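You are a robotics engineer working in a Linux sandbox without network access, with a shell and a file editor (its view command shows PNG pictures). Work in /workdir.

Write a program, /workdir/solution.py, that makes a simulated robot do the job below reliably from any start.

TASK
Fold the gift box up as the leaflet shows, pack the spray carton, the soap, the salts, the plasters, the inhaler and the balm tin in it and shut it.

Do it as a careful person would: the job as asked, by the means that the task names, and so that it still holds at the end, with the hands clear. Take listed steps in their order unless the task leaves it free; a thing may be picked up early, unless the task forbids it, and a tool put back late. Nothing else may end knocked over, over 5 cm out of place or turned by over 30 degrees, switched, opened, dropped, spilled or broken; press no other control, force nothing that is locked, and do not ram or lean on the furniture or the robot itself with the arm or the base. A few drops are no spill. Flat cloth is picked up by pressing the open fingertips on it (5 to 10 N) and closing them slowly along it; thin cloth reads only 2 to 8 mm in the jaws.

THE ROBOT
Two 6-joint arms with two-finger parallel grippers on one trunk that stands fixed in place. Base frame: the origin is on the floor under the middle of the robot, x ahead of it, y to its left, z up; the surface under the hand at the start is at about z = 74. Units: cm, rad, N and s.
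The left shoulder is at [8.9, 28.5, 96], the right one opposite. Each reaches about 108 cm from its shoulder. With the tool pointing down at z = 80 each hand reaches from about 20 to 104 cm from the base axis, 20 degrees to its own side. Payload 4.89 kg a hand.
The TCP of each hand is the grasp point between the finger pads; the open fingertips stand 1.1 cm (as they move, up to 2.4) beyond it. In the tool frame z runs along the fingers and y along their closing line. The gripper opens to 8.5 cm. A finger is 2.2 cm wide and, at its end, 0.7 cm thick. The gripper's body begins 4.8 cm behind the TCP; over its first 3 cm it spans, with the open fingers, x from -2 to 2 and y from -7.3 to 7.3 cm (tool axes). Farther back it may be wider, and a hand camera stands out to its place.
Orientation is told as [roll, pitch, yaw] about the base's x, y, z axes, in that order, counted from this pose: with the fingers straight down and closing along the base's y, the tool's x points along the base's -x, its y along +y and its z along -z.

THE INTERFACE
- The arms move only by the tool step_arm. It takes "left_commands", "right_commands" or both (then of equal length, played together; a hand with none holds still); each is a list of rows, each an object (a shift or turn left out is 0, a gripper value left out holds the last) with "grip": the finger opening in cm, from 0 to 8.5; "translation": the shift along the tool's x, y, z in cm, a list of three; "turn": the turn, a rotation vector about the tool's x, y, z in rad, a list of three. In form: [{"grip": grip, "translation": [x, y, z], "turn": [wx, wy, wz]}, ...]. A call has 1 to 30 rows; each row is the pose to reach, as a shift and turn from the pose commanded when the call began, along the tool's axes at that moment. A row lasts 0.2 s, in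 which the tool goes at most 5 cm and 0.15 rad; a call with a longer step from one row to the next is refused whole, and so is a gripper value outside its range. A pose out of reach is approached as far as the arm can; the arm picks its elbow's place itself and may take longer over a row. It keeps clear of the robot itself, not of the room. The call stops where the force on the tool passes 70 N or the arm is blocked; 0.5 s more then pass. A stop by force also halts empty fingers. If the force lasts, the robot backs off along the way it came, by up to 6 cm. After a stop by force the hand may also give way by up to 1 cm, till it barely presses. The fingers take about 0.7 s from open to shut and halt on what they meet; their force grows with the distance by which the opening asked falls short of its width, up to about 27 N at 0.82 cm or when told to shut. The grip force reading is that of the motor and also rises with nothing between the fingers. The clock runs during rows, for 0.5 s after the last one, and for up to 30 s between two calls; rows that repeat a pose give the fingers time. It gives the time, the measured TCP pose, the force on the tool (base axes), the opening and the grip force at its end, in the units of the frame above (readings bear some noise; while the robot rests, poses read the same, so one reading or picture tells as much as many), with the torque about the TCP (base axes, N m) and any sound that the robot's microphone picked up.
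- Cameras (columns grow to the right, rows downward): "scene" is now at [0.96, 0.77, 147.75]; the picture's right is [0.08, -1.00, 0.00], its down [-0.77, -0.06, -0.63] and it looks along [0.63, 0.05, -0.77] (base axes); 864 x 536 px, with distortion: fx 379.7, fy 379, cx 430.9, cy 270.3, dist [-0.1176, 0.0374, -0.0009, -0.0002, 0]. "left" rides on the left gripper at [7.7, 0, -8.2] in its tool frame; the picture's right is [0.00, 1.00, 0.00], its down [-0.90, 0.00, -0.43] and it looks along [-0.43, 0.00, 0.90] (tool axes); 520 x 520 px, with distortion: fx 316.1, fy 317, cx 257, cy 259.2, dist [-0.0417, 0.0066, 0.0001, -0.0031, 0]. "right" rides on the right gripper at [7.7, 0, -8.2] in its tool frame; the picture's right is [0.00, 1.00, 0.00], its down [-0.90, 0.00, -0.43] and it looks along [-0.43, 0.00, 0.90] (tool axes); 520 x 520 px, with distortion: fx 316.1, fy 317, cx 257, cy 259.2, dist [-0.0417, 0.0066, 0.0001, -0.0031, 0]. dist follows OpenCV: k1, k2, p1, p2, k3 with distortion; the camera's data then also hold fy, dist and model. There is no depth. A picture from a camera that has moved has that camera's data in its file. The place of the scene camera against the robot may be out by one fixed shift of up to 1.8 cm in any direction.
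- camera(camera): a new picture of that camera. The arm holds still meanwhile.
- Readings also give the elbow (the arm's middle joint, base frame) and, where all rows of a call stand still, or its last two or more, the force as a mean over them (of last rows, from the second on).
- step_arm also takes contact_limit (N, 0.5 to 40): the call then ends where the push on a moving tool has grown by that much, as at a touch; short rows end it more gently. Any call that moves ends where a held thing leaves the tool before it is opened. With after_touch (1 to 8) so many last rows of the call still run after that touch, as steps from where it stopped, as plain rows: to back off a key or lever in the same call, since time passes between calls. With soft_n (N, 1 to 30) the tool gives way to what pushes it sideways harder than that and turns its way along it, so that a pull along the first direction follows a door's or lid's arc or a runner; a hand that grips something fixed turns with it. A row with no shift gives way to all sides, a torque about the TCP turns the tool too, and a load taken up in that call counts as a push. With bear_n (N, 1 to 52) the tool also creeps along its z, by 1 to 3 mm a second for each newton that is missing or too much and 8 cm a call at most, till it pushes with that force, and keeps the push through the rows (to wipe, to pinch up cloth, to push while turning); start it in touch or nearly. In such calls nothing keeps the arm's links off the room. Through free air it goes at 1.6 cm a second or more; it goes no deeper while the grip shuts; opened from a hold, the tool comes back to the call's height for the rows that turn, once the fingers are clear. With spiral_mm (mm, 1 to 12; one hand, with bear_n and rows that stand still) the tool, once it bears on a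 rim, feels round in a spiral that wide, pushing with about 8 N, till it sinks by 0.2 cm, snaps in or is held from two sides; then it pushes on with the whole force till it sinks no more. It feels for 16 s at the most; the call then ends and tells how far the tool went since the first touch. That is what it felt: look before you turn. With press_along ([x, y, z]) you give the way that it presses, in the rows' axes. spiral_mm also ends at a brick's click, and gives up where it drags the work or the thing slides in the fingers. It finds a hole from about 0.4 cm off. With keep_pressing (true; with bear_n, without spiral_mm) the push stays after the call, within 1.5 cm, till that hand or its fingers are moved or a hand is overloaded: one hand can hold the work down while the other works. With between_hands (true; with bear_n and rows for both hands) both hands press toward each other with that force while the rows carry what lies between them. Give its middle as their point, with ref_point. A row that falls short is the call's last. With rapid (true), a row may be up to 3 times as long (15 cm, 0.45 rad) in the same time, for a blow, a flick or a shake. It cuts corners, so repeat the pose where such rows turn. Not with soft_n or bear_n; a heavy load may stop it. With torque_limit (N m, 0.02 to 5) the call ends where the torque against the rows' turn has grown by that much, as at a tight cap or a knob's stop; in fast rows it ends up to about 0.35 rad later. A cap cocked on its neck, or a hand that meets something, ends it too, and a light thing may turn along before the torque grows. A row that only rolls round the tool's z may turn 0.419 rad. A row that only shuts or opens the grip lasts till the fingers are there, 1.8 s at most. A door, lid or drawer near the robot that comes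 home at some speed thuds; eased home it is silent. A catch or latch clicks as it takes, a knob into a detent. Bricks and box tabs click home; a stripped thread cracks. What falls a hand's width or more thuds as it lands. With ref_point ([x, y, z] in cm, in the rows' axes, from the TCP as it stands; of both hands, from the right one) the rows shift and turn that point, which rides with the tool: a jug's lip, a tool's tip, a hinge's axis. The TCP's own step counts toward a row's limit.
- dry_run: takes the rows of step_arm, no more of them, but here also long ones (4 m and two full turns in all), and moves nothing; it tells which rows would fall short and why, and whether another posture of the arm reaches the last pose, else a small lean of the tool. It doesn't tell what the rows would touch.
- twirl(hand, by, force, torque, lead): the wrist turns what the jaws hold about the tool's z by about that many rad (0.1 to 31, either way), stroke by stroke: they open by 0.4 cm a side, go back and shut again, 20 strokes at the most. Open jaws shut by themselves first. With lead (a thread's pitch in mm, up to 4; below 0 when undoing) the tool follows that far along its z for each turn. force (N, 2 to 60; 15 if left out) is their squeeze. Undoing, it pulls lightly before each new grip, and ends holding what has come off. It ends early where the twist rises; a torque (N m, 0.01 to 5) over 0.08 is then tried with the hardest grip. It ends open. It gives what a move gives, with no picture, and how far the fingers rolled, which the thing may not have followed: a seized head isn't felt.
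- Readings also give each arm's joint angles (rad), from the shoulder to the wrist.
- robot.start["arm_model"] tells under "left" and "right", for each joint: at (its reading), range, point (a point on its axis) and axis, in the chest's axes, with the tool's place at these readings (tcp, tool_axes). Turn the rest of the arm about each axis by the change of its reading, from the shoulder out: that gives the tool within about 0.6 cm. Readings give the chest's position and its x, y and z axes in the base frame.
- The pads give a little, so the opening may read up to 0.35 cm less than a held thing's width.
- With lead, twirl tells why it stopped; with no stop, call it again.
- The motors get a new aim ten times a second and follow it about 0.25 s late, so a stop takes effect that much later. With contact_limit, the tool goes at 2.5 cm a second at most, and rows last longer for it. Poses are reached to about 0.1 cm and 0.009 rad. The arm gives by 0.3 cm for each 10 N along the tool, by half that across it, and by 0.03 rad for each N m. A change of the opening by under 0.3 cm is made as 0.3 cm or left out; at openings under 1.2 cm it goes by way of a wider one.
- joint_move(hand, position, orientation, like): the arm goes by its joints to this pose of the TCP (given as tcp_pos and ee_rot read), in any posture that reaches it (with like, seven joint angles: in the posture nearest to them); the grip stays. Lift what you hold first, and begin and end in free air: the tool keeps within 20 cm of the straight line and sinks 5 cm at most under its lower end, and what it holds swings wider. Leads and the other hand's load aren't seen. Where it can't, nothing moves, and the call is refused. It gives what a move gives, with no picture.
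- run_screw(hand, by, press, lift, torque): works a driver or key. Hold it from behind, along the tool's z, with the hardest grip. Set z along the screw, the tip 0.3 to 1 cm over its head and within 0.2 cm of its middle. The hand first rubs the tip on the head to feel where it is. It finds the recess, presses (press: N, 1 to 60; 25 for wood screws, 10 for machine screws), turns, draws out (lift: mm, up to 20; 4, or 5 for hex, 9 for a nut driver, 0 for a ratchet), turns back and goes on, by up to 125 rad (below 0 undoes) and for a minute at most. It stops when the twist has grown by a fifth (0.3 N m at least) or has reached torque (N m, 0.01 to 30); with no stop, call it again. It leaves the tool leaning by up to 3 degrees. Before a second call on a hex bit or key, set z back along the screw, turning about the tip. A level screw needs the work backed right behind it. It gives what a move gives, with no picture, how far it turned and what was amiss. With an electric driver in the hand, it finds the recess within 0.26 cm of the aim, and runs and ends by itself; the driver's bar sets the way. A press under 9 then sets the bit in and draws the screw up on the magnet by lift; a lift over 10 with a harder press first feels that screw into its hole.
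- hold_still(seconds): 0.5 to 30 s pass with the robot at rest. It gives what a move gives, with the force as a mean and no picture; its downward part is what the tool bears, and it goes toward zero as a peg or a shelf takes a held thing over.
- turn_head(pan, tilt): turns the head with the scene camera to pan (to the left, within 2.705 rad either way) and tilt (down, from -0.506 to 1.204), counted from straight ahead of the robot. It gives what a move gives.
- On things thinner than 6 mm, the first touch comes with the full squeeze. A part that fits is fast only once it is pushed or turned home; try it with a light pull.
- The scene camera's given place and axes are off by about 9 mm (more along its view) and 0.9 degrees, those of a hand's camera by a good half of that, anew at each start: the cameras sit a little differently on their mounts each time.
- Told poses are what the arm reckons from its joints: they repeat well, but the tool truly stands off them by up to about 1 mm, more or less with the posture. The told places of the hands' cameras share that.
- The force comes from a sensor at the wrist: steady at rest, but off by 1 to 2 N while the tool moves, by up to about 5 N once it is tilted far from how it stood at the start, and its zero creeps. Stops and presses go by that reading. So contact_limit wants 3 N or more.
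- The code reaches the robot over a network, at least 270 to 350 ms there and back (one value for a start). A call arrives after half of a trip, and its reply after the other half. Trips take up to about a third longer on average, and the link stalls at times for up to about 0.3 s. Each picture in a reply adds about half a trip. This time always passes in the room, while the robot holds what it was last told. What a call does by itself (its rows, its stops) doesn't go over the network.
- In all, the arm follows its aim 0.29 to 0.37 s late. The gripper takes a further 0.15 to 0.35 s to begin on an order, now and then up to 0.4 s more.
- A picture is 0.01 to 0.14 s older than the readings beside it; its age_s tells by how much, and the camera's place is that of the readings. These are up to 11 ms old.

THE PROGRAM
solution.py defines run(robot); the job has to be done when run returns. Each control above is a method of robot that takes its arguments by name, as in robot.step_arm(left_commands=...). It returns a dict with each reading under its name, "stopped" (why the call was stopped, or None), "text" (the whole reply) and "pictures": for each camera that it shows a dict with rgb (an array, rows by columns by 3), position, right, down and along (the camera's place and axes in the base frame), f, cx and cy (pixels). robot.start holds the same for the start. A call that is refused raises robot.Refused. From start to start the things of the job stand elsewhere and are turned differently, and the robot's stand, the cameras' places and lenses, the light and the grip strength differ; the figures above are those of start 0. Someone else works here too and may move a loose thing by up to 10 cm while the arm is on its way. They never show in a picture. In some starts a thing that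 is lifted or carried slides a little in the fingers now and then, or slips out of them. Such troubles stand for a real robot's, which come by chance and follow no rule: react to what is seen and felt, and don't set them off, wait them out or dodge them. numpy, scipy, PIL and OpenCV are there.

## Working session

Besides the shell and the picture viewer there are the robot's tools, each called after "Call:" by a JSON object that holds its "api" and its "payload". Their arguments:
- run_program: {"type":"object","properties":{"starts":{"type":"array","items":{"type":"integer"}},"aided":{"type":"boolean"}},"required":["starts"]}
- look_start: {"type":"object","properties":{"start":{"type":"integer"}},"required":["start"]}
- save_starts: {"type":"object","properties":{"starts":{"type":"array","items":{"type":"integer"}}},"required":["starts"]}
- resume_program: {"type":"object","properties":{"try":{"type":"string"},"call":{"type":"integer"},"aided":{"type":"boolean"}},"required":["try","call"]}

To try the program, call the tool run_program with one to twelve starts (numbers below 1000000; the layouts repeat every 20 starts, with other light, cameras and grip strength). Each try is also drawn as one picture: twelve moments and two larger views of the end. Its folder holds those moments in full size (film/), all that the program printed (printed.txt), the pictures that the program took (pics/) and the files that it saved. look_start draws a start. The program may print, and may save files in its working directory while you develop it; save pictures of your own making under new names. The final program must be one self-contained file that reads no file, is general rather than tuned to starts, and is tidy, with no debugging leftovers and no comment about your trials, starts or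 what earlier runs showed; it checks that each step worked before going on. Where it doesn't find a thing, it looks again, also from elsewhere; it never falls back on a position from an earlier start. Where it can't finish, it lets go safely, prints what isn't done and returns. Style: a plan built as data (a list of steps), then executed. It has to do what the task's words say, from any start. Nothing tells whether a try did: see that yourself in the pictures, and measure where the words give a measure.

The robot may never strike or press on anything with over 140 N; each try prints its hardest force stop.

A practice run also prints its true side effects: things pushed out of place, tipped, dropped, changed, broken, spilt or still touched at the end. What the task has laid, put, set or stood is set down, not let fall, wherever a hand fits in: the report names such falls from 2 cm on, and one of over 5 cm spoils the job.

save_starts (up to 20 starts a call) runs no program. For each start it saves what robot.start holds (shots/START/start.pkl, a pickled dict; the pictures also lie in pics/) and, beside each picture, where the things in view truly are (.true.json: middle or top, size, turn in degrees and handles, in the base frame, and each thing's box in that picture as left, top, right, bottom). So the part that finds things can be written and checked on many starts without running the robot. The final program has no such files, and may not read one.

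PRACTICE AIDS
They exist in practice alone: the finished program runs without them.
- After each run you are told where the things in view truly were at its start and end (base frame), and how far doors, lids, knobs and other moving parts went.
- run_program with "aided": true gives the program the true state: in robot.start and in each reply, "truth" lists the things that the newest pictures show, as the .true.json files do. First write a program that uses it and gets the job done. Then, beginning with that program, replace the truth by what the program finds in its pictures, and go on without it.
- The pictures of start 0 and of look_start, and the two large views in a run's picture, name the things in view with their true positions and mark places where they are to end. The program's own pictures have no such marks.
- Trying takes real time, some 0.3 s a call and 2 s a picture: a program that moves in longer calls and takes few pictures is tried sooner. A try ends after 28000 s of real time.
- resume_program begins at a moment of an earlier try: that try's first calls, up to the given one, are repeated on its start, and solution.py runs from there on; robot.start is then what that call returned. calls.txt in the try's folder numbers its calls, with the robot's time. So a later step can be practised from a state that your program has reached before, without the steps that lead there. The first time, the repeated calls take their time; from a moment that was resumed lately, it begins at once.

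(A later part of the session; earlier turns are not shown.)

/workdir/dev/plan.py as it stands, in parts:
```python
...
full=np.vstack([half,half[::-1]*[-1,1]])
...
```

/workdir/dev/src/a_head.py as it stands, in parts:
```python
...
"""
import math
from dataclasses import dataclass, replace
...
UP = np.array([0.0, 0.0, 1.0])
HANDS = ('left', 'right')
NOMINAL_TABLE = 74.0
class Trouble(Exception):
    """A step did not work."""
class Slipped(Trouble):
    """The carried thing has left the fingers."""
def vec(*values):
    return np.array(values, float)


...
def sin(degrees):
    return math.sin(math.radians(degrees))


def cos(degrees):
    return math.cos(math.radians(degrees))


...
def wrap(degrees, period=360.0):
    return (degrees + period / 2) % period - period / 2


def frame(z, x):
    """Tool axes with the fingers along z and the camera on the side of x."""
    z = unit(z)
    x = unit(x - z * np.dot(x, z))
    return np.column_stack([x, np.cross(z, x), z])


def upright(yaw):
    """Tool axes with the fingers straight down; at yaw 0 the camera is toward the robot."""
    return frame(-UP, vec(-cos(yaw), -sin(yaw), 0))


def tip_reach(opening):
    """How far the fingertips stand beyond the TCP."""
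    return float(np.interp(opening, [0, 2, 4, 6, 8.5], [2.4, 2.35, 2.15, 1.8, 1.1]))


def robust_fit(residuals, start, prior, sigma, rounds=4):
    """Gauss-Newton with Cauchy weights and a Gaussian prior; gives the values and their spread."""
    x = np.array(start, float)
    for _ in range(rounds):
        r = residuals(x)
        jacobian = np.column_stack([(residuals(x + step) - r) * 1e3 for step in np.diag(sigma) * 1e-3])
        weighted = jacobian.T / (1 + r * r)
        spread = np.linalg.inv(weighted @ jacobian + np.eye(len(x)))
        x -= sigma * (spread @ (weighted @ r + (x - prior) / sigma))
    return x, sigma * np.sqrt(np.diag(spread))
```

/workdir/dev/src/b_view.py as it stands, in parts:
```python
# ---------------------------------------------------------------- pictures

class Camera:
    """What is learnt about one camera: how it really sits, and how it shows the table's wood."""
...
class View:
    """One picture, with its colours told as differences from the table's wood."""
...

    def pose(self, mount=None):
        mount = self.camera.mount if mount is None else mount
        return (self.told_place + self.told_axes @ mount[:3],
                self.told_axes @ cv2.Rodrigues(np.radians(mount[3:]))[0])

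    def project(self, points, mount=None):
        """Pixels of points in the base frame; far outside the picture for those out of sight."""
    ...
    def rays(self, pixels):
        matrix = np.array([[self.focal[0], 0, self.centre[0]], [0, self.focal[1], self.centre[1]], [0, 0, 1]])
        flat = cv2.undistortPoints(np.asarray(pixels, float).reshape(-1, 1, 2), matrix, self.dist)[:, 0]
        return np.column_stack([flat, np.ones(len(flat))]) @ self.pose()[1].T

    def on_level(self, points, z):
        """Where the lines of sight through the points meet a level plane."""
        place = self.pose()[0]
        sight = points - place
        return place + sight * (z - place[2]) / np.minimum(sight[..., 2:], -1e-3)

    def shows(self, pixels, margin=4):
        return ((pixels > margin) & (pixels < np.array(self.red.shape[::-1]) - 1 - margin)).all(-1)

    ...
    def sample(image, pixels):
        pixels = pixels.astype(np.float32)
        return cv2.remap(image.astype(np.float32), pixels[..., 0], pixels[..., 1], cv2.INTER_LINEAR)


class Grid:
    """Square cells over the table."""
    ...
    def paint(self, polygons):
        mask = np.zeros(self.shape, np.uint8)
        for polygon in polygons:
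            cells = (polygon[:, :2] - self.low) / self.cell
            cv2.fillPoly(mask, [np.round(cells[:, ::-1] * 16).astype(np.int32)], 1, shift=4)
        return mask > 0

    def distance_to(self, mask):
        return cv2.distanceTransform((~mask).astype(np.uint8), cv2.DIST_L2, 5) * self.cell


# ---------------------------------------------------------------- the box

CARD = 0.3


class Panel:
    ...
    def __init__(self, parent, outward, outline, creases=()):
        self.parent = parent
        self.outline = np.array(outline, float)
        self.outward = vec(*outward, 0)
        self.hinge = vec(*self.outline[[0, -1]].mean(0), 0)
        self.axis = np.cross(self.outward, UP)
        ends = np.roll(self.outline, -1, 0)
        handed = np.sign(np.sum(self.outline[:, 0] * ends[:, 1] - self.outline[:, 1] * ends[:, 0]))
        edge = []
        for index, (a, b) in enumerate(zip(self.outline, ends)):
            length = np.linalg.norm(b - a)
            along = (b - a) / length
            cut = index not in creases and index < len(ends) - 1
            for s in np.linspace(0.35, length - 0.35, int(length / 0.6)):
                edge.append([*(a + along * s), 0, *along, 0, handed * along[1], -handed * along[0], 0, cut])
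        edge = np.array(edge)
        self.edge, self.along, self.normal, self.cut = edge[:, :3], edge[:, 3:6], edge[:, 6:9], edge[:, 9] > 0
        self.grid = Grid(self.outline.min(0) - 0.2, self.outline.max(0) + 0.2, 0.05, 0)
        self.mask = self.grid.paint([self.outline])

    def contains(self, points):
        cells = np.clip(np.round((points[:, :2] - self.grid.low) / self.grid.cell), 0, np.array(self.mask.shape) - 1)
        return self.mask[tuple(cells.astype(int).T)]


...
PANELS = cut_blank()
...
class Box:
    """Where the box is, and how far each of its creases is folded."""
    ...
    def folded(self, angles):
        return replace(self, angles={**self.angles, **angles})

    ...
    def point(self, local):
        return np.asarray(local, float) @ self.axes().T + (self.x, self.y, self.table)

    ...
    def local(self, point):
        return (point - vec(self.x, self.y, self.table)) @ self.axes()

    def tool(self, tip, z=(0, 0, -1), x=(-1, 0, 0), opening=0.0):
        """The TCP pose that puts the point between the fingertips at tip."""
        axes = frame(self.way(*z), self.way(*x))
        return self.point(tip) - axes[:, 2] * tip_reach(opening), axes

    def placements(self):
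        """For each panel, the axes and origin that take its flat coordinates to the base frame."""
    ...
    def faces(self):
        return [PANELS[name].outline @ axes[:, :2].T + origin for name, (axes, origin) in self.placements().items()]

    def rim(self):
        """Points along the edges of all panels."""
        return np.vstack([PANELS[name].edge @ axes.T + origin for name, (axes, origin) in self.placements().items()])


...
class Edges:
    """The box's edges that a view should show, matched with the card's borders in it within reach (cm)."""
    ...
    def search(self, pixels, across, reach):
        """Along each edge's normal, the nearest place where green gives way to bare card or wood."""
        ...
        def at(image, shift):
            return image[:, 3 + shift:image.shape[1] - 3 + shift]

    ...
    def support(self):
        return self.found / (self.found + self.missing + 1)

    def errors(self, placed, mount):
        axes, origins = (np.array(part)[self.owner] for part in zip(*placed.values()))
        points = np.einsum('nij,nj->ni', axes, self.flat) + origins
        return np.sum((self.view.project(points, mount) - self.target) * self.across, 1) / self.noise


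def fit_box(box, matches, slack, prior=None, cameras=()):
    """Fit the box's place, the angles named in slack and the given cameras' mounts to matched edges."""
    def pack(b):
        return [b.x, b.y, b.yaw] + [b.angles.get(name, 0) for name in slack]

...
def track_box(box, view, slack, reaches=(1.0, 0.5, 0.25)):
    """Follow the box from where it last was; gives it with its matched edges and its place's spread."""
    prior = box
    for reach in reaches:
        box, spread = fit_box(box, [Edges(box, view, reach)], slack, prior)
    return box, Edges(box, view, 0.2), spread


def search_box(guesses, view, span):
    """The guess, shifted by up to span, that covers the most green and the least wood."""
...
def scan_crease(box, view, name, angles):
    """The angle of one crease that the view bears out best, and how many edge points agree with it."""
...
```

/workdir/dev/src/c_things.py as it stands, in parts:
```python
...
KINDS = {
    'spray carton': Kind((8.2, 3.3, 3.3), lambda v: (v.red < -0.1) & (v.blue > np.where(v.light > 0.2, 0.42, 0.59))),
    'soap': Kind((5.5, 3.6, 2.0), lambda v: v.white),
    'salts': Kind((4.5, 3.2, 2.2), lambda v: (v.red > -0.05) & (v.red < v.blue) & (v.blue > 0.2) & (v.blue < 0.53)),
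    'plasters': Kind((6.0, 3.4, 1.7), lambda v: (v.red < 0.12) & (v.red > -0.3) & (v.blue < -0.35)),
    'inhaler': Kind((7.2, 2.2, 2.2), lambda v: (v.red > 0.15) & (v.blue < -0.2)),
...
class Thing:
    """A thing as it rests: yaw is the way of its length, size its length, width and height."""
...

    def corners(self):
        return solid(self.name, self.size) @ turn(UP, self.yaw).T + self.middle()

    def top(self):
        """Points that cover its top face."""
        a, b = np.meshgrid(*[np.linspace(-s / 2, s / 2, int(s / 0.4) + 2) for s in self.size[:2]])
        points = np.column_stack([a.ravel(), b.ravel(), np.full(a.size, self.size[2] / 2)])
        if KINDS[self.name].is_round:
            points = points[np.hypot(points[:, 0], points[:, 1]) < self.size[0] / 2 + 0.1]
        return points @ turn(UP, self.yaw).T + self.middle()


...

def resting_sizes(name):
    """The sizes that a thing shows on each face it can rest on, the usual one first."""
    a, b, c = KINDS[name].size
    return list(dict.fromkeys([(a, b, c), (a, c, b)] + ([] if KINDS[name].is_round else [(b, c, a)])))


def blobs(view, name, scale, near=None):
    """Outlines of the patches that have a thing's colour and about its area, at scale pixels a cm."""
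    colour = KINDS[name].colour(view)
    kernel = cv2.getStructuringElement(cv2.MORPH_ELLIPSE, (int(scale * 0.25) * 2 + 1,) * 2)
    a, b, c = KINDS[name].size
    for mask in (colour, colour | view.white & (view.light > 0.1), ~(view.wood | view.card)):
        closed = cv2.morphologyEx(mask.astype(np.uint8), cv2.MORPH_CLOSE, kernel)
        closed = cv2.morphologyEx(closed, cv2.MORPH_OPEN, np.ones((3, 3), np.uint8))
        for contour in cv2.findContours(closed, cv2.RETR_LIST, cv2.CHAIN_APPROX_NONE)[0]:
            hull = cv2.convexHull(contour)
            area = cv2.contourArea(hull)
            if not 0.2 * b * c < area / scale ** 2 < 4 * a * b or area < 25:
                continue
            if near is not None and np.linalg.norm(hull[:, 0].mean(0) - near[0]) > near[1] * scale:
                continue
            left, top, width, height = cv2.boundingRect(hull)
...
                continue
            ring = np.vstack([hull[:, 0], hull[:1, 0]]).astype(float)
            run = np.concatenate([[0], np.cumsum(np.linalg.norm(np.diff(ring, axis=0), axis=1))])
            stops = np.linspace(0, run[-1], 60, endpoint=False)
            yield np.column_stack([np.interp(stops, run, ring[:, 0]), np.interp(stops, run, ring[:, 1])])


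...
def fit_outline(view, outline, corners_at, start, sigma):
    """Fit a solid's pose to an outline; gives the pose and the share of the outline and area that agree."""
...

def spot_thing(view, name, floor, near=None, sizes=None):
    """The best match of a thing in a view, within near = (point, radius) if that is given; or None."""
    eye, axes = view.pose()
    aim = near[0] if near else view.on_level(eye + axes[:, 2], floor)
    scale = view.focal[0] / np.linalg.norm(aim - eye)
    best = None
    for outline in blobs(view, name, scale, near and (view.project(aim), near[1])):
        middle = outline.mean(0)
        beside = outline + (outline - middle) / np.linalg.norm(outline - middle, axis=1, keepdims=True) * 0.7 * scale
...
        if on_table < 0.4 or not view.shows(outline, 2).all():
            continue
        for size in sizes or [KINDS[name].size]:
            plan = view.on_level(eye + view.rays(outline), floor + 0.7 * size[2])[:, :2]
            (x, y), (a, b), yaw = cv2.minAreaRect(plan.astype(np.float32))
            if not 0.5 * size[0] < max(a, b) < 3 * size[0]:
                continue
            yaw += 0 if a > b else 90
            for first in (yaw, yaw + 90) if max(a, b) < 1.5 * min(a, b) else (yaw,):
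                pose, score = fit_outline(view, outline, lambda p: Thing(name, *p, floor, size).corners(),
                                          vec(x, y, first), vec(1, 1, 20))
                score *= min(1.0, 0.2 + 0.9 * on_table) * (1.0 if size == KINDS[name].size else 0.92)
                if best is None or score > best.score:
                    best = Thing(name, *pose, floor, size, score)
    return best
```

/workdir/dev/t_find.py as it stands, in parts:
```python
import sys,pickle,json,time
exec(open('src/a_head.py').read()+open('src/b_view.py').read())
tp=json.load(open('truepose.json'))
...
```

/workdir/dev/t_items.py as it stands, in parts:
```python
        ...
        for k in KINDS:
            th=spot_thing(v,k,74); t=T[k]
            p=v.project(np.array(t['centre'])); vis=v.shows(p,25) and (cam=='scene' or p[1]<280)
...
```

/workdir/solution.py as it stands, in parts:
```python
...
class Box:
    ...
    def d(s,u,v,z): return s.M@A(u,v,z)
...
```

```bash
cd /workdir/dev; python3 - <<'E'
p='src/c_things.py'; s=open(p).read()
a=s.index("def spot_thing")
s=s[:a]+'''def spot_thing(view, name, floor, near=None, sizes=None):
    """Matches of a thing in a view, the best first; with near = (point, radius), only those about there."""
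    eye, axes = view.pose()
    aim = near[0] if near else view.on_level(eye + axes[:, 2], floor)
    scale = view.focal[0] / np.linalg.norm(aim - eye)
    matches = []
    for outline in blobs(view, name, scale, near and (view.project(aim), near[1])):
        middle = outline.mean(0)
        beside = outline + (outline - middle) / np.linalg.norm(outline - middle, axis=1, keepdims=True) * 0.7 * scale
        on_table = view.sample(view.wood | view.card | view.mat, beside[None]).mean()
        if on_table < 0.3 or not view.shows(outline, 2).all():
            continue
        for size in sizes or [KINDS[name].size]:
            plan = view.on_level(eye + view.rays(outline), floor + 0.7 * size[2])[:, :2]
            (x, y), (a, b), yaw = cv2.minAreaRect(plan.astype(np.float32))
            if not 0.5 * size[0] < max(a, b) < 3 * size[0]:
                continue
            yaw += 0 if a > b else 90
            for first in (yaw, yaw + 90) if max(a, b) < 1.5 * min(a, b) else (yaw,):
                pose, score = fit_outline(view, outline, lambda p: Thing(name, *p, floor, size).corners(),
                                          vec(x, y, first), vec(1, 1, 20))
                score *= min(1.0, 0.6 + 0.45 * on_table) * (1.0 if size == KINDS[name].size else 0.92)
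                matches.append(Thing(name, *pose, floor, size, score))
    distinct = []
    for thing in sorted(matches, key=lambda match: -match.score):
        if all(thing.distance(other) > 3 for other in distinct):
            distinct.append(thing)
    return distinct


'''
s=s.replace('''    def corners(self):
        return solid''','''    def distance(self, other):
        return math.hypot(self.x - other.x, self.y - other.y)

    def corners(self):
        return solid''')
s=s.replace("np.linspace(-s / 2, s / 2, int(s / 0.4) + 2)","np.linspace(-s / 2, s / 2, int(s / 0.2) + 2)")
s=s.replace('''def resting_sizes(name):
    """The sizes that a thing shows on each face it can rest on, the usual one first."""
    a, b, c = KINDS[name].size
    return list(dict.fromkeys([(a, b, c), (a, c, b)] + ([] if KINDS[name].is_round else [(b, c, a)])))
''','''def resting_sizes(name):
    """The sizes that a thing shows lying flat and lying on its narrow side."""
    a, b, c = KINDS[name].size
    return list(dict.fromkeys([(a, b, c), (a, c, b)]))
''')
s=s.replace("for mask in (colour, colour | view.white & (view.light > 0.1), ~(view.wood | view.card)):","for mask in (colour, colour | view.glare, ~(view.wood | view.card)):")
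s=s.replace("""            if colour[top:top + height, left:left + width].sum() < 0.25 * area:""","""            if colour[top:top + height, left:left + width].sum() < 0.2 * area:""")
open(p,'w').write(s)
p='src/b_view.py'; s=open(p).read()
s=s.replace("""
    def pose(self, mount=None):""","""        share, total = (cv2.blur(image.astype(np.float32), (121, 121)) for image in (self.wood, self.wood * self.light))
        self.glare = self.light > total / (share + 1e-3) + 0.22

    def pose(self, mount=None):""")
s=s.replace('''    def distance_to(self, mask):''','''    def cells(self, points):
        """Indices of the cells under the points."""
        cells = np.clip(np.round((points[:, :2] - self.low) / self.cell), 0, np.array(self.shape) - 1)
        return tuple(cells.astype(int).T)

    def distance_to(self, mask):''')
s=s.replace('''        self.mask = self.grid.paint([self.outline])

    def contains(self, points):
        cells = np.clip(np.round((points[:, :2] - self.grid.low) / self.grid.cell), 0, np.array(self.mask.shape) - 1)
        return self.mask[tuple(cells.astype(int).T)]
''','''        self.mask = self.grid.paint([self.outline])
        self.surface = self.grid.points[::4, ::4][self.mask[::4, ::4]]

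    def contains(self, points):
        return self.mask[self.grid.cells(points)]
''')
s=s.replace('''    def rim(self):
        """Points along the edges of all panels."""
        return np.vstack([PANELS[name].edge @ axes.T + origin for name, (axes, origin) in self.placements().items()])
''','''    def surface(self):
        """Points that cover all panels."""
        return np.vstack([PANELS[name].surface @ axes.T + origin for name, (axes, origin) in self.placements().items()])
''')
s=s.replace("""        return cv2.distanceTransform((~mask).astype(np.uint8), cv2.DIST_L2, 5) * self.cell
""","""        return cv2.distanceTransform((~mask).astype(np.uint8), cv2.DIST_L2, 5) * self.cell

    def opened(self, mask, width):
        \"\"\"The mask without its parts that are narrower than width.\"\"\"
        kernel = np.ones((int(width / self.cell / 2) * 2 + 1,) * 2, np.uint8)
        return cv2.morphologyEx(mask.astype(np.uint8), cv2.MORPH_OPEN, kernel) > 0
""")
open(p,'w').write(s)
p='src/a_head.py'; s=open(p).read()
s=s.replace('''def tip_reach(opening):''','''def yaw_of(axes):
    return math.degrees(math.atan2(-axes[1, 0], -axes[0, 0]))


def shifted(pose, shift):
    return pose[0] + shift, pose[1]


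def tip_reach(opening):''')
s=s.replace('''def robust_fit(''','''def pose_at(tip, axes, opening=0.0):
    """The TCP pose that puts the point between the fingertips at tip."""
    return tip - axes[:, 2] * tip_reach(opening), axes


def robust_fit(''')
open(p,'w').write(s)
p='src/b_view.py'; s=open(p).read()
s=s.replace('''        """The TCP pose that puts the point between the fingertips at tip."""
        axes = frame(self.way(*z), self.way(*x))
        return self.point(tip) - axes[:, 2] * tip_reach(opening), axes
''','''        """The TCP pose for fingertips at tip and the tool's z and x, all told in the box frame."""
        return pose_at(self.point(tip), frame(self.way(*z), self.way(*x)), opening)
''')
open(p,'w').write(s)
E
sed -i "s/th=spot_thing(v,k,74); t=T\[k\]/th=(spot_thing(v,k,74)+[None])[0]; t=T[k]/" t_items.py
cat > src/d_site.py <<'E'
# ---------------------------------------------------------------- room on the table

def hand_points(pose, opening, margin):
    """Points on the undersides of the fingers, knuckles, palm, camera and wrist, grown sideways by margin."""
    half = opening / 2
    slabs = [(0.0, -1.1, 1.1, half + 1.3), (2.6, -1.9, 1.9, half + 1.6), (3.3, -1.9, 1.9, half + 2.3),
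             (4.2, -1.9, 1.9, half + 3.1), (5.6, -1.9, 1.9, 5.0 + 0.55 * half), (7.0, -3.8, 3.8, 3.8),
             (10.0, 0.0, 9.8, 2.8), (20.0, -6.0, 6.0, 6.0)]
    parts = []
    for level, back, front, side in slabs:
        pitch = 0.4 if level < 5 else 0.9
        x, y = np.meshgrid(*[np.linspace(a - margin, b + margin, int((b - a + 2 * margin) / pitch) + 2)
                             for a, b in ((back, front), (-side, side))])
        parts.append(np.column_stack([x.ravel(), y.ravel(), np.full(x.size, tip_reach(opening) - level)]))
    return np.vstack(parts) @ pose[1].T + pose[0]


class Site:
    """Where the pictures have shown bare table. What is not bare counts as something standing there."""

    def __init__(self, box, overview):
        self.table = box.table
        self.grid = grid = Grid((15, -90), (115, 90), 0.35, box.table)
        top = grid.opened(overview.sample(overview.wood | overview.card, overview.project(grid.points)) > 0.5, 2)
        x, y = grid.points[..., 0], grid.points[..., 1]
        columns = top.any(0) & (abs(y[0] - box.y) < 45)
        edge_x, edge_y = x[top.argmax(0), 0][columns], y[0][columns]
        line, _ = robust_fit(lambda p: p[0] + p[1] * edge_y - edge_x, (np.median(edge_x), 0),
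                             vec(np.median(edge_x), 0), vec(5, 0.1), 8)
        self.behind_edge = x - line[0] - line[1] * y
        self.wood = grid.distance_to(grid.paint(box.faces())) < 0.8
        self.mat = np.zeros(grid.shape, bool)
        self.visited = np.zeros(grid.shape, bool)

    def add(self, view):
        pixels = view.project(self.grid.points)
        self.wood |= self.grid.opened(view.sample(view.wood & (view.light > -0.65), pixels) > 0.5, 1.5)
        self.mat |= self.grid.opened(view.sample(view.mat, pixels) > 0.5, 1.5)

    def explain(self, thing):
        """What has hidden the table here was one of the things to pack."""
        self.visited[self.grid.cells(thing.top())] = True

    def fixtures(self):
        """Heights of the rest: wide things rise like a leaning leaflet, narrow ones are as tall as bottles."""
        grid = self.grid
        hidden = grid.opened(~(self.wood | self.mat) & (self.behind_edge > 1.5), 1.5)
        wide = hidden & (grid.distance_to(grid.opened(hidden, 11)) < 1.2)
        narrow = grid.opened(hidden & ~wide & (grid.distance_to(self.visited) > 1.4), 1.2)
        return np.where(wide, np.minimum(1 + 2.1 * grid.distance_to(~wide), 27.0), narrow * 7.3)


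class Relief:
    """The height of everything on the table."""

    def __init__(self, site, things=(), box=None):
        self.grid = site.grid
        self.heights = site.table + site.fixtures()
        for points in [thing.top() for thing in things] + ([box.surface() + UP * CARD / 2] if box else []):
            np.maximum.at(self.heights, self.grid.cells(points), points[:, 2])

    def rise(self, points):
        """How far the points would have to rise to be clear."""
        return float(np.max(self.heights[self.grid.cells(points)] - points[:, 2]))

    def margin(self, pose, opening, margins=(1.2, 0.8, 0.5, 0.25, 0.0)):
        """The room that a hand has all round at this pose; negative if it has none."""
        return next((m for m in margins if self.rise(hand_points(pose, opening, m)) < 0), -1.0)


E
cat > src/e_arms.py <<'E'
# ---------------------------------------------------------------- the arms

def spaced(start, poses, step):
    """The way from start through the poses, cut into steps that fit in one row each."""
    way = []
    for (a, a_axes), (b, b_axes) in zip([start] + poses, poses):
        twist = Rotation.from_matrix(a_axes.T @ b_axes).as_rotvec()
        count = math.ceil(max(np.linalg.norm(b - a) / step, np.linalg.norm(twist) / 0.1, 1e-6))
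        way += [(a + (b - a) * share, a_axes @ Rotation.from_rotvec(twist * share).as_matrix())
                for share in np.arange(1, count + 1) / count]
    return way


class Arms:
    """Leads the hands through poses, each a place of the TCP and the tool's axes in the base frame."""

    def __init__(self, robot):
        self.robot, self.reading = robot, dict(robot.start)
        self.aim = {hand: self.pose(hand) for hand in HANDS}
        self.carrying = False
        self.clicks = 0

    def call(self, control, **arguments):
        try:
            reply = getattr(self.robot, control)(**arguments)
        except self.robot.Refused as refusal:
            raise Trouble(f'refused: {refusal}') from refusal
        self.reading.update(reply)
        self.clicks += sum(line.count('click') for line in reply['text'].splitlines() if line.startswith('heard'))
        return reply

    def pose(self, hand):
        turned = Rotation.from_euler('xyz', self.reading[hand + '_ee_rot']).as_matrix()
        return vec(*self.reading[hand + '_tcp_pos']), turned @ upright(0)

    def force(self, hand):
        return vec(*self.reading[hand + '_force'])

    def opening(self, hand):
        return self.reading[hand + '_grip_width']

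    def tip(self, hand):
        place, axes = self.pose(hand)
        return place + axes[:, 2] * tip_reach(self.opening(hand))

    def rows(self, hand, poses, grip):
        place, axes = self.aim[hand]
        return [{'translation': ((to - place) @ axes).tolist(),
                 'turn': Rotation.from_matrix(axes.T @ to_axes).as_rotvec().tolist(),
                 **({} if grip is None else {'grip': float(grip)})} for to, to_axes in poses]

    def play(self, ways, step=4.0, grip=None, touch=None):
        """Lead the hands along their ways together. With touch (N), tells whether they stopped at one."""
        options = {'contact_limit': touch} if touch else {}
        for _ in range(20):
            ways = {hand: spaced(self.aim[hand], list(way), step) for hand, way in ways.items()}
            count = max(map(len, ways.values()))
            ways = {hand: way + way[-1:] * (count - len(way)) for hand, way in ways.items()}
            commands = {hand + '_commands': self.rows(hand, way[:30], grip) for hand, way in ways.items()}
            stop = self.call('step_arm', **commands, **options)['stopped']
            self.aim.update({hand: self.pose(hand) if stop else way[:30][-1] for hand, way in ways.items()})
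            if not stop:
                done = 30
            elif 'held thing' in stop:
                if self.carrying:
                    raise Slipped('it has slipped out of the fingers')
                done = int(re.search(r'row (\d+)', stop).group(1)) - 1
            elif touch:
                return True
            else:
                raise Trouble(stop)
            if done >= count:
                return False
            ways = {hand: way[done:] for hand, way in ways.items()}
        raise Trouble('the hand does not get on')

    def go(self, hand, *poses, **options):
        return self.play({hand: poses}, **options)

    def shift(self, hand, *shifts, **options):
        return self.go(hand, *[shifted(self.aim[hand], shift) for shift in shifts], **options)

    def grip(self, hand, opening):
        self.call('step_arm', **{hand + '_commands': [{'grip': float(opening)}]})
        return self.opening(hand)

    def wait(self, seconds):
        self.call('hold_still', seconds=seconds)

    def settle(self, hand):
        """In free air, take the measured pose as the one that later moves count from."""
        self.wait(0.5)
        self.aim[hand] = self.pose(hand)

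    def press(self, hand, force):
        """Press down, and keep pressing until the hand is next moved."""
        down = (-UP @ self.aim[hand][1]).tolist()
        self.call('step_arm', **{hand + '_commands': [{}] * 5}, bear_n=force, keep_pressing=True, press_along=down)
        self.aim[hand] = self.pose(hand)
        return self.force(hand)[2]


E
sed -i 's/^import math$/import math\nimport re/' src/a_head.py
cat > src/f_job.py <<'E'
# ---------------------------------------------------------------- looking and getting about

class Job:
    """The arms, and all that is known about the table, the box and the things."""

    def __init__(self, robot):
        self.arms = Arms(robot)
        self.cameras = {'scene': Camera(1.5, 1.2), 'left': Camera(0.6, 0.6), 'right': Camera(0.6, 0.6)}
        self.box = self.site = None
        self.things = {}
        self.packed = set()
        self.holds = {}

    @property
    def lid_hand(self):
        return 'left' if self.box.lid_side > 0 else 'right'

    @property
    def front_hand(self):
        return other_hand(self.lid_hand)

    def relief(self, without=None):
        return Relief(self.site, [thing for name, thing in self.things.items() if name != without], self.box)

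    def look(self, camera):
        view = View(self.arms.call('camera', camera=camera)['pictures'][camera], self.cameras[camera])
        if camera in HANDS and camera not in self.holds:
            self.arms.aim[camera] = self.arms.pose(camera)
        if self.site:
            self.site.add(view)
        return view

    def route(self, hand, goal, opening, relief, load=()):
        """A way to the goal that keeps the hand, and the load's points (tool axes), over the relief."""
        start = self.arms.aim[hand]
        wide_turn = abs(yaw_of(goal[1]) - yaw_of(start[1])) > 150
        halfway = [((start[0] + goal[0]) / 2, upright(0))] if wide_turn else []
        way = [start] + spaced(start, halfway + [goal], 3.0)
        rises = []
        for place, axes in way:
            points = np.vstack([hand_points((place, axes), opening, 1.8), np.reshape(load, (-1, 3)) @ axes.T + place])
            rises.append(max(0.0, relief.rise(points) + 1.5))
        apart = np.maximum(abs(np.subtract.outer(range(len(way)), range(len(way)))) - 1, 0)
        rises = np.max(np.array(rises) - 2.5 * apart, 1)
        return [shifted(pose, UP * rise) for pose, rise in zip(way, rises)]

    def travel(self, hand, goal, opening=0.0):
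        """Take an empty hand over everything in the way, and down to the goal."""
        self.let_up(hand)
        way = self.route(hand, goal, max(opening, self.arms.opening(hand)), self.relief())
        self.arms.go(hand, *way, goal, goal, grip=opening)
        if np.linalg.norm(self.arms.pose(hand)[0] - goal[0]) > 2:
            self.arms.settle(hand)
            raise Trouble(f'the {hand} hand does not reach its goal')

    def over(self, pose, opening=0.0):
        """The pose, raised as far as a hand needs to be clear there."""
        return shifted(pose, UP * max(0.0, self.relief().rise(hand_points(pose, opening, 1.8)) + 1.5))

    def rise(self, hand, height=12.0):
        self.arms.shift(hand, UP * max(0.0, self.box.table + height - self.arms.tip(hand)[2]))

    def let_up(self, hand):
        if self.holds.pop(hand, None) is not None:
            self.rise(hand)
            self.arms.settle(hand)

    def park(self, hand):
        """Out of the other hand's way."""
        side = 1 if hand == 'left' else -1
        goal = pose_at(vec(self.box.x - 6, self.box.y + side * 34, self.box.table + 22), upright(0))
        if np.linalg.norm(self.arms.aim[hand][0] - goal[0]) > 8:
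            self.travel(hand, self.over(goal))

    def follow_box(self, view):
        """Update the box's place from a view; tells whether the view bears that place out."""
        slack = {name: 3.0 for name, angle in self.box.angles.items() if angle}
        for guess in (lambda: self.box, lambda: search_box([self.box], view, 3)):
            box, edges, _ = track_box(guess(), view, slack)
            if edges.found >= 15 and edges.support() > 0.7:
                self.box = replace(box, angles=self.box.angles)
                return True
        return False

    def refind_box(self):
        """Search the head's picture for a box that has been moved."""
        view = self.look('scene')
        guesses = [replace(self.box, yaw=self.box.yaw + yaw) for yaw in range(-40, 41, 4)]
        box, _, _ = track_box(search_box(guesses, view, 14), view, {}, (2.0, 1.2, 0.8))
        self.box = replace(box, angles=self.box.angles)

    def inspect(self, hand, tip, x=(-1, 0, 0), opening=0.0):
        """Look at the box with the fingertips at tip, and update its place."""
        for _ in range(3):
            self.travel(hand, self.over(self.box.tool(tip, x=x, opening=opening), opening), opening)
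            view = self.look(hand)
            if self.follow_box(view):
                return view
            self.refind_box()
        raise Trouble('the box is not where or as it should be')

    def measure(self, hand, name, angles, tip, x=(-1, 0, 0)):
        """Look how far a crease is folded."""
        self.travel(hand, self.over(self.box.tool(tip, x=x)))
        view = self.look(hand)
        for _ in range(2):
            self.box = self.box.folded({name: scan_crease(self.box, view, name, angles)[0]})
            self.follow_box(view)
        return self.box.angles[name]

    def hold(self, hand, tip, force, x=(-1, 0, 0)):
        """Press the box to the table with the fingertips at tip, leaning away from the other hand."""
        lean = -1 if hand == self.lid_hand else 1
        goal = self.box.tool(tip, (0, lean * sin(30), -cos(30)), x)
        if hand in self.holds and np.linalg.norm(self.holds[hand] - goal[0]) < 1.5:
            return
        self.travel(hand, shifted(goal, UP))
        self.holds[hand] = goal[0]
        if self.arms.press(hand, force) < force / 2 or abs(self.arms.pose(hand)[0][2] - goal[0][2]) > 0.9:
            raise Trouble('the holding hand does not bear on the box')

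    def note_things(self, view, least=0.8):
        """Update the loose things that a hand's view shows well; gives their names."""
        seen = set()
        for name in KINDS.keys() - self.packed:
            for thing in spot_thing(view, name, self.box.table, sizes=resting_sizes(name))[:1]:
                if thing.score > least:
                    self.things[name] = thing
                    self.site.explain(thing)
                    seen.add(name)
        return seen


def other_hand(hand):
    return HANDS[1 - HANDS.index(hand)]


def find_blank(job):
    """The blank's rough place from the head's camera, which turns to look for it if need be."""
    guesses = [Box(60, 0, yaw, side, NOMINAL_TABLE, {}) for yaw in range(-60, 61, 4) for side in (1, -1)]
    for pan in (None, 0.0, 0.35, -0.35):
        if pan is not None:
            job.arms.call('turn_head', pan=pan, tilt=0.9)
        view = job.look('scene')
        box, _, _ = track_box(search_box(guesses, view, 28), view, {}, (2.0, 1.2, 0.8))
        edges = Edges(box, view, 0.8)
        if edges.found > 80 and edges.support() > 0.8:
            return box, edges
    raise Trouble('the blank is not to be seen')


def view_blank(job):
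    """Both hands look at the flat blank from several sides; gives the edges matched in each view."""
    arms, matches = job.arms, []
    spots = {job.front_hand: -7, job.lid_hand: 21}
    for u, height, yaw in ((0, 29, 0), (1, 13, 70), (-3, 13, -60), (3, 20, 0)):
        goals = {hand: pose_at(job.box.point((u, v, height)), upright(job.box.yaw + yaw)) for hand, v in spots.items()}
        arms.play({hand: [goal] * 3 for hand, goal in goals.items()}, grip=0)
        for hand in HANDS:
            view = job.look(hand)
            box, edges, _ = track_box(search_box([job.box], view, 6), view, {}, (1.5, 0.8, 0.4))
            matches.append(edges)
            if edges.found > 40 and edges.support() > 0.8:
                job.box = box
    return matches


def survey(job):
    """Find the blank, learn from it how the cameras really sit, and map the table round it."""
    arms, job.site = job.arms, None
    job.box, overview = find_blank(job)
    matches = view_blank(job)
    views = [edges.view for edges in matches]
    hand = job.front_hand
    arms.go(hand, job.box.tool((0, -3, 3.5)))
    if not arms.go(hand, job.box.tool((0, -3, -3)), step=0.25, touch=4):
        raise Trouble('the fingers do not find the table')
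    job.box = replace(job.box, table=arms.tip(hand)[2] - CARD)
    job.rise(hand, 20)
    cameras = [job.cameras[hand] for hand in HANDS]
    for reach in (0.3, 0.2):
        job.box, _ = fit_box(job.box, matches, {}, cameras=cameras)
        matches = [Edges(job.box, view, reach) for view in views]
    if min(edges.support() for edges in matches) < 0.75:
        raise Trouble('the views of the blank do not agree')
    head, placed = job.cameras['scene'], job.box.placements()
    head.mount, _ = robust_fit(lambda mount: overview.errors(placed, mount), head.mount, np.zeros(6), head.slack, 12)
    if Edges(job.box, overview.view, 0.4).support() < 0.75 or max(abs(head.mount / head.slack)) > 4:
        raise Trouble('the blank has moved meanwhile')
    job.site = Site(job.box, overview.view)
    for view in views + [overview.view]:
        job.site.add(view)
    for view in (overview.view, job.look('scene')):
        for name in KINDS:
            for thing in spot_thing(view, name, job.box.table)[:1]:
                if thing.score > max(0.6, job.things[name].score if name in job.things else 0):
                    job.things[name] = thing
    for view in views:
        job.note_things(view)


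E
cat > src/k_plan.py <<'E'
# ---------------------------------------------------------------- the plan

@dataclass(frozen=True)
class Step:
    title: str
    action: object
    arguments: tuple = ()
    tries: int = 4


PLAN = [
    Step('find the blank and the things', survey),
]


def attempt(job, step):
    for _ in range(step.tries):
        try:
            step.action(job, *step.arguments)
            return True
        except Trouble as trouble:
            print(f'{step.title}: {trouble}')
    return False


def run(robot):
    job = Job(robot)
    for index, step in enumerate(PLAN):
        if not attempt(job, step):
            print('Not done:', '; '.join(step.title for step in PLAN[index:]))
            return
E
cat > src/z_dev.py <<'E'


# ---- dev hooks
import pickle, base64, zlib, time, builtins
RESUME = None
STOP_AFTER = None
#@CONFIG
np.set_printoptions(suppress=True, precision=2, linewidth=200)
def log(*a):
    with open('log.txt', 'a') as f: builtins.print(*a, file=f)
def print(*a):
    log('!!', *a); builtins.print(*a)
D = type('D', (), dict(calls=0, truth={}, job=None, pic=None))
_call = Arms.call
def call(self, control, **arguments):
    reply = _call(self, control, **arguments)
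    D.calls += 1
    if control == 'camera':
        D.truth = {t['name']: t for t in reply.get('truth', [])}; D.pic = D.calls
        with open('looks.pkl', 'ab') as f:
            pickle.dump(dict(call=D.calls, camera=arguments['camera'], truth=D.truth, state=dump(D.job, False), pose={h: self.pose(h) for h in HANDS}, w={h: self.opening(h) for h in HANDS}), f)
    if reply.get('stopped') and 'contact_limit' not in arguments: log('   stop', D.calls, reply['stopped'][:90])
    for l in reply['text'].splitlines():
        if l.startswith('heard'): log('  ', D.calls, l)
    return reply
Arms.call = call
def true_box(job):
    T = D.truth
    if 'gift box' not in T: return None
    c = T['gift box']['centre']; y = []; angles = {}
    for n, t in T.items():
        if n[9:] in ('front wall', 'wall top', 'inner wall', 'back wall', 'lid', 'lid flap'): y.append(math.degrees(math.atan(t['axis'][1] / t['axis'][0])))
        if n[9:] in ('left side', 'right side'): y.append(math.degrees(math.atan(-t['axis'][0] / t['axis'][1])))
        if 'now' in t:
            far = 'left' if job.box.lid_side < 0 else 'right'
            m = n[9:].replace('lid flap', 'flap').replace('lid wing', 'wing').replace(far, 'far').replace(other_hand(far), 'near')
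            angles[m] = t['now']
    return Box(c[0], c[1], np.mean(y) if y else wrap(T['gift box']['yaw'], 180), job.box.lid_side, 74.0, angles)
def short(n): return ''.join(w[0] for w in n.split()) if ' ' in n else n
def box_error(job):
    t = true_box(job)
    if t is None: return 'no truth'
    e = t.local(vec(job.box.x, job.box.y, 74))
    off = ' '.join('%s %.0f/%.0f' % (short(n), job.box.angles.get(n, 0), a) for n, a in t.angles.items() if abs(a - job.box.angles.get(n, 0)) > 3.5)
    return 'err %.2f %.2f %.1f %s' % (e[0], e[1], job.box.yaw - t.yaw, off)
_follow = Job.follow_box
def follow(self, view):
    ok = _follow(self, view); e = Edges(self.box, view, 0.2)
    log('   pic', D.pic, 'ok' if ok else 'LOST', e.found, e.missing, box_error(self)); return ok
Job.follow_box = follow
def dump(job, full=True):
    s = dict(box=job.box and vars(job.box).copy(), cameras={k: (c.mount.copy(), c.wood.copy()) for k, c in job.cameras.items()},
             things={k: vars(t).copy() for k, t in job.things.items()}, packed=set(job.packed), holds=dict(job.holds), calls=D.calls, clicks=job.arms.clicks)
    if full and job.site:
        s['site'] = {k: (v.astype(np.float16) if k == 'behind_edge' else v) for k, v in vars(job.site).items() if k != 'grid'}
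        s['aim'] = dict(job.arms.aim)
    return s
def restore(job, s):
    job.box = Box(**s['box']); job.things = {k: Thing(**t) for k, t in s['things'].items()}; job.packed = s['packed']; job.holds = s['holds']
    for k, (m, w) in s['cameras'].items(): job.cameras[k].mount, job.cameras[k].wood = m, w
    if 'site' in s:
        job.site = Site.__new__(Site); vars(job.site).update(s['site']); job.site.grid = Grid((15, -90), (115, 90), 0.35, job.site.table)
        job.site.behind_edge = job.site.behind_edge.astype(float); job.arms.aim = s['aim']
    D.calls = s['calls']; job.arms.clicks = s['clicks']
_init = Job.__init__
def init(self, robot):
    _init(self, robot); D.job = self
    if RESUME: restore(self, pickle.loads(zlib.decompress(base64.b64decode(RESUME[1]))))
Job.__init__ = init
_attempt = attempt
def attempt(job, step):
    k = PLAN.index(step)
    if RESUME and k < RESUME[0] or STOP_AFTER is not None and k > STOP_AFTER: return True
    with open('state%02d.z' % k, 'wb') as f: f.write(zlib.compress(pickle.dumps(dump(job))))
    log('%d %s: call %d t %.0f' % (k, step.title, D.calls, job.arms.reading['t']))
    ok = _attempt(job, step)
    if k == 0 and ok:
        log('   table %.2f' % job.box.table, box_error(job), *[c.mount for c in job.cameras.values()], sorted(set(KINDS) - set(job.things)))
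    with open('state%02d.z' % (k + 1), 'wb') as f: f.write(zlib.compress(pickle.dumps(dump(job))))
    return ok
E
cat > mk <<'E'
#!/usr/bin/env python3
# mk real | mk dev [stop=N] [from=RUN:STEP]
import sys,glob,base64,zlib,pickle,py_compile
src=''.join(open(f).read() for f in sorted(glob.glob('/workdir/dev/src/[a-y]_*.py')))
if sys.argv[1]=='dev':
    o=dict(a.split('=') for a in sys.argv[2:]); c=''
    if 'stop' in o: c+='STOP_AFTER = %s\n'%o['stop']
    if 'from' in o:
        r,k=o['from'].split(':'); d=glob.glob('/workdir/runs/%s*'%r)[0]; z=open(d+'/state%02d.z'%int(k),'rb').read()
        c+='RESUME = (%d, %r)\n'%(int(k),base64.b64encode(z).decode()); print(d.split('/')[-1],'call',pickle.loads(zlib.decompress(z))['calls'])
    src+=open('/workdir/dev/src/z_dev.py').read().replace('#@CONFIG\n',c)
open('/workdir/solution.py','w').write(src); py_compile.compile('/workdir/solution.py',doraise=True)
E
./mk dev; python3 t_items.py | tail -22; head -5 ../runs/035_start0/calls.txt | cut -c1-150;  sed -n '308,312p' ../runs/035_start0/calls.txt | cut -c1-100
```

```text
4 scene spray carton WRONG 0.41 at 49 -68 visible
4 scene inhaler WRONG 0.26 at 58 67 visible
12 right salts missed
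13 scene balm tin WRONG 0.94 at 57 -58 visible
14 left spray carton missed
14 right inhaler weak 0.23 err 1.8 16
15 right soap WRONG 0.76 at 110 -29 
15 right plasters weak 0.61 err 0.0 1
16 right soap WRONG 0.63 at 48 -43 
spray carton 1 19 [0.99 0.2  0.6 ] 0.92 [0.65 1.91]
spray carton 0 13 [0.99 0.53 0.18] 0.92 [0.99 0.84]
soap 1 20 [0.99 0.4  1.04] 0.86 [1.44 9.77]
soap 0 17 [0.98 0.59 0.41] 0.8 [0.89 1.68]
salts 1 20 [0.99 0.29 0.72] 0.92 [0.57 2.62]
salts 0 17 [0.99 0.51 0.71] 0.86 [0.8 1.6]
plasters 1 20 [0.99 0.32 0.74] 0.95 [0.66 3.45]
plasters 0 17 [0.98 0.57 0.45] 0.61 [1.01 1.09]
inhaler 1 19 [0.99 0.19 0.75] 0.96 [0.45 1.67]
inhaler 0 19 [0.98 0.56 0.4 ] 0.23 [ 1.77 15.86]
balm tin 1 19 [0.95 0.45 0.  ] 0.92 [1.14 0.  ]
balm tin 0 19 [0.88 0.49 0.  ] 0.72 [1.15 0.  ]
32.511759519577026
1 0.2 s camera
2 3.6 s step_arm
3 5.6 s step_arm
4 10.4 s step_arm
5 14.6 s step_arm
308 538.6 s step_arm
309 559.4 s hold_still
310 559.8 s camera
311 560.4 s camera
```

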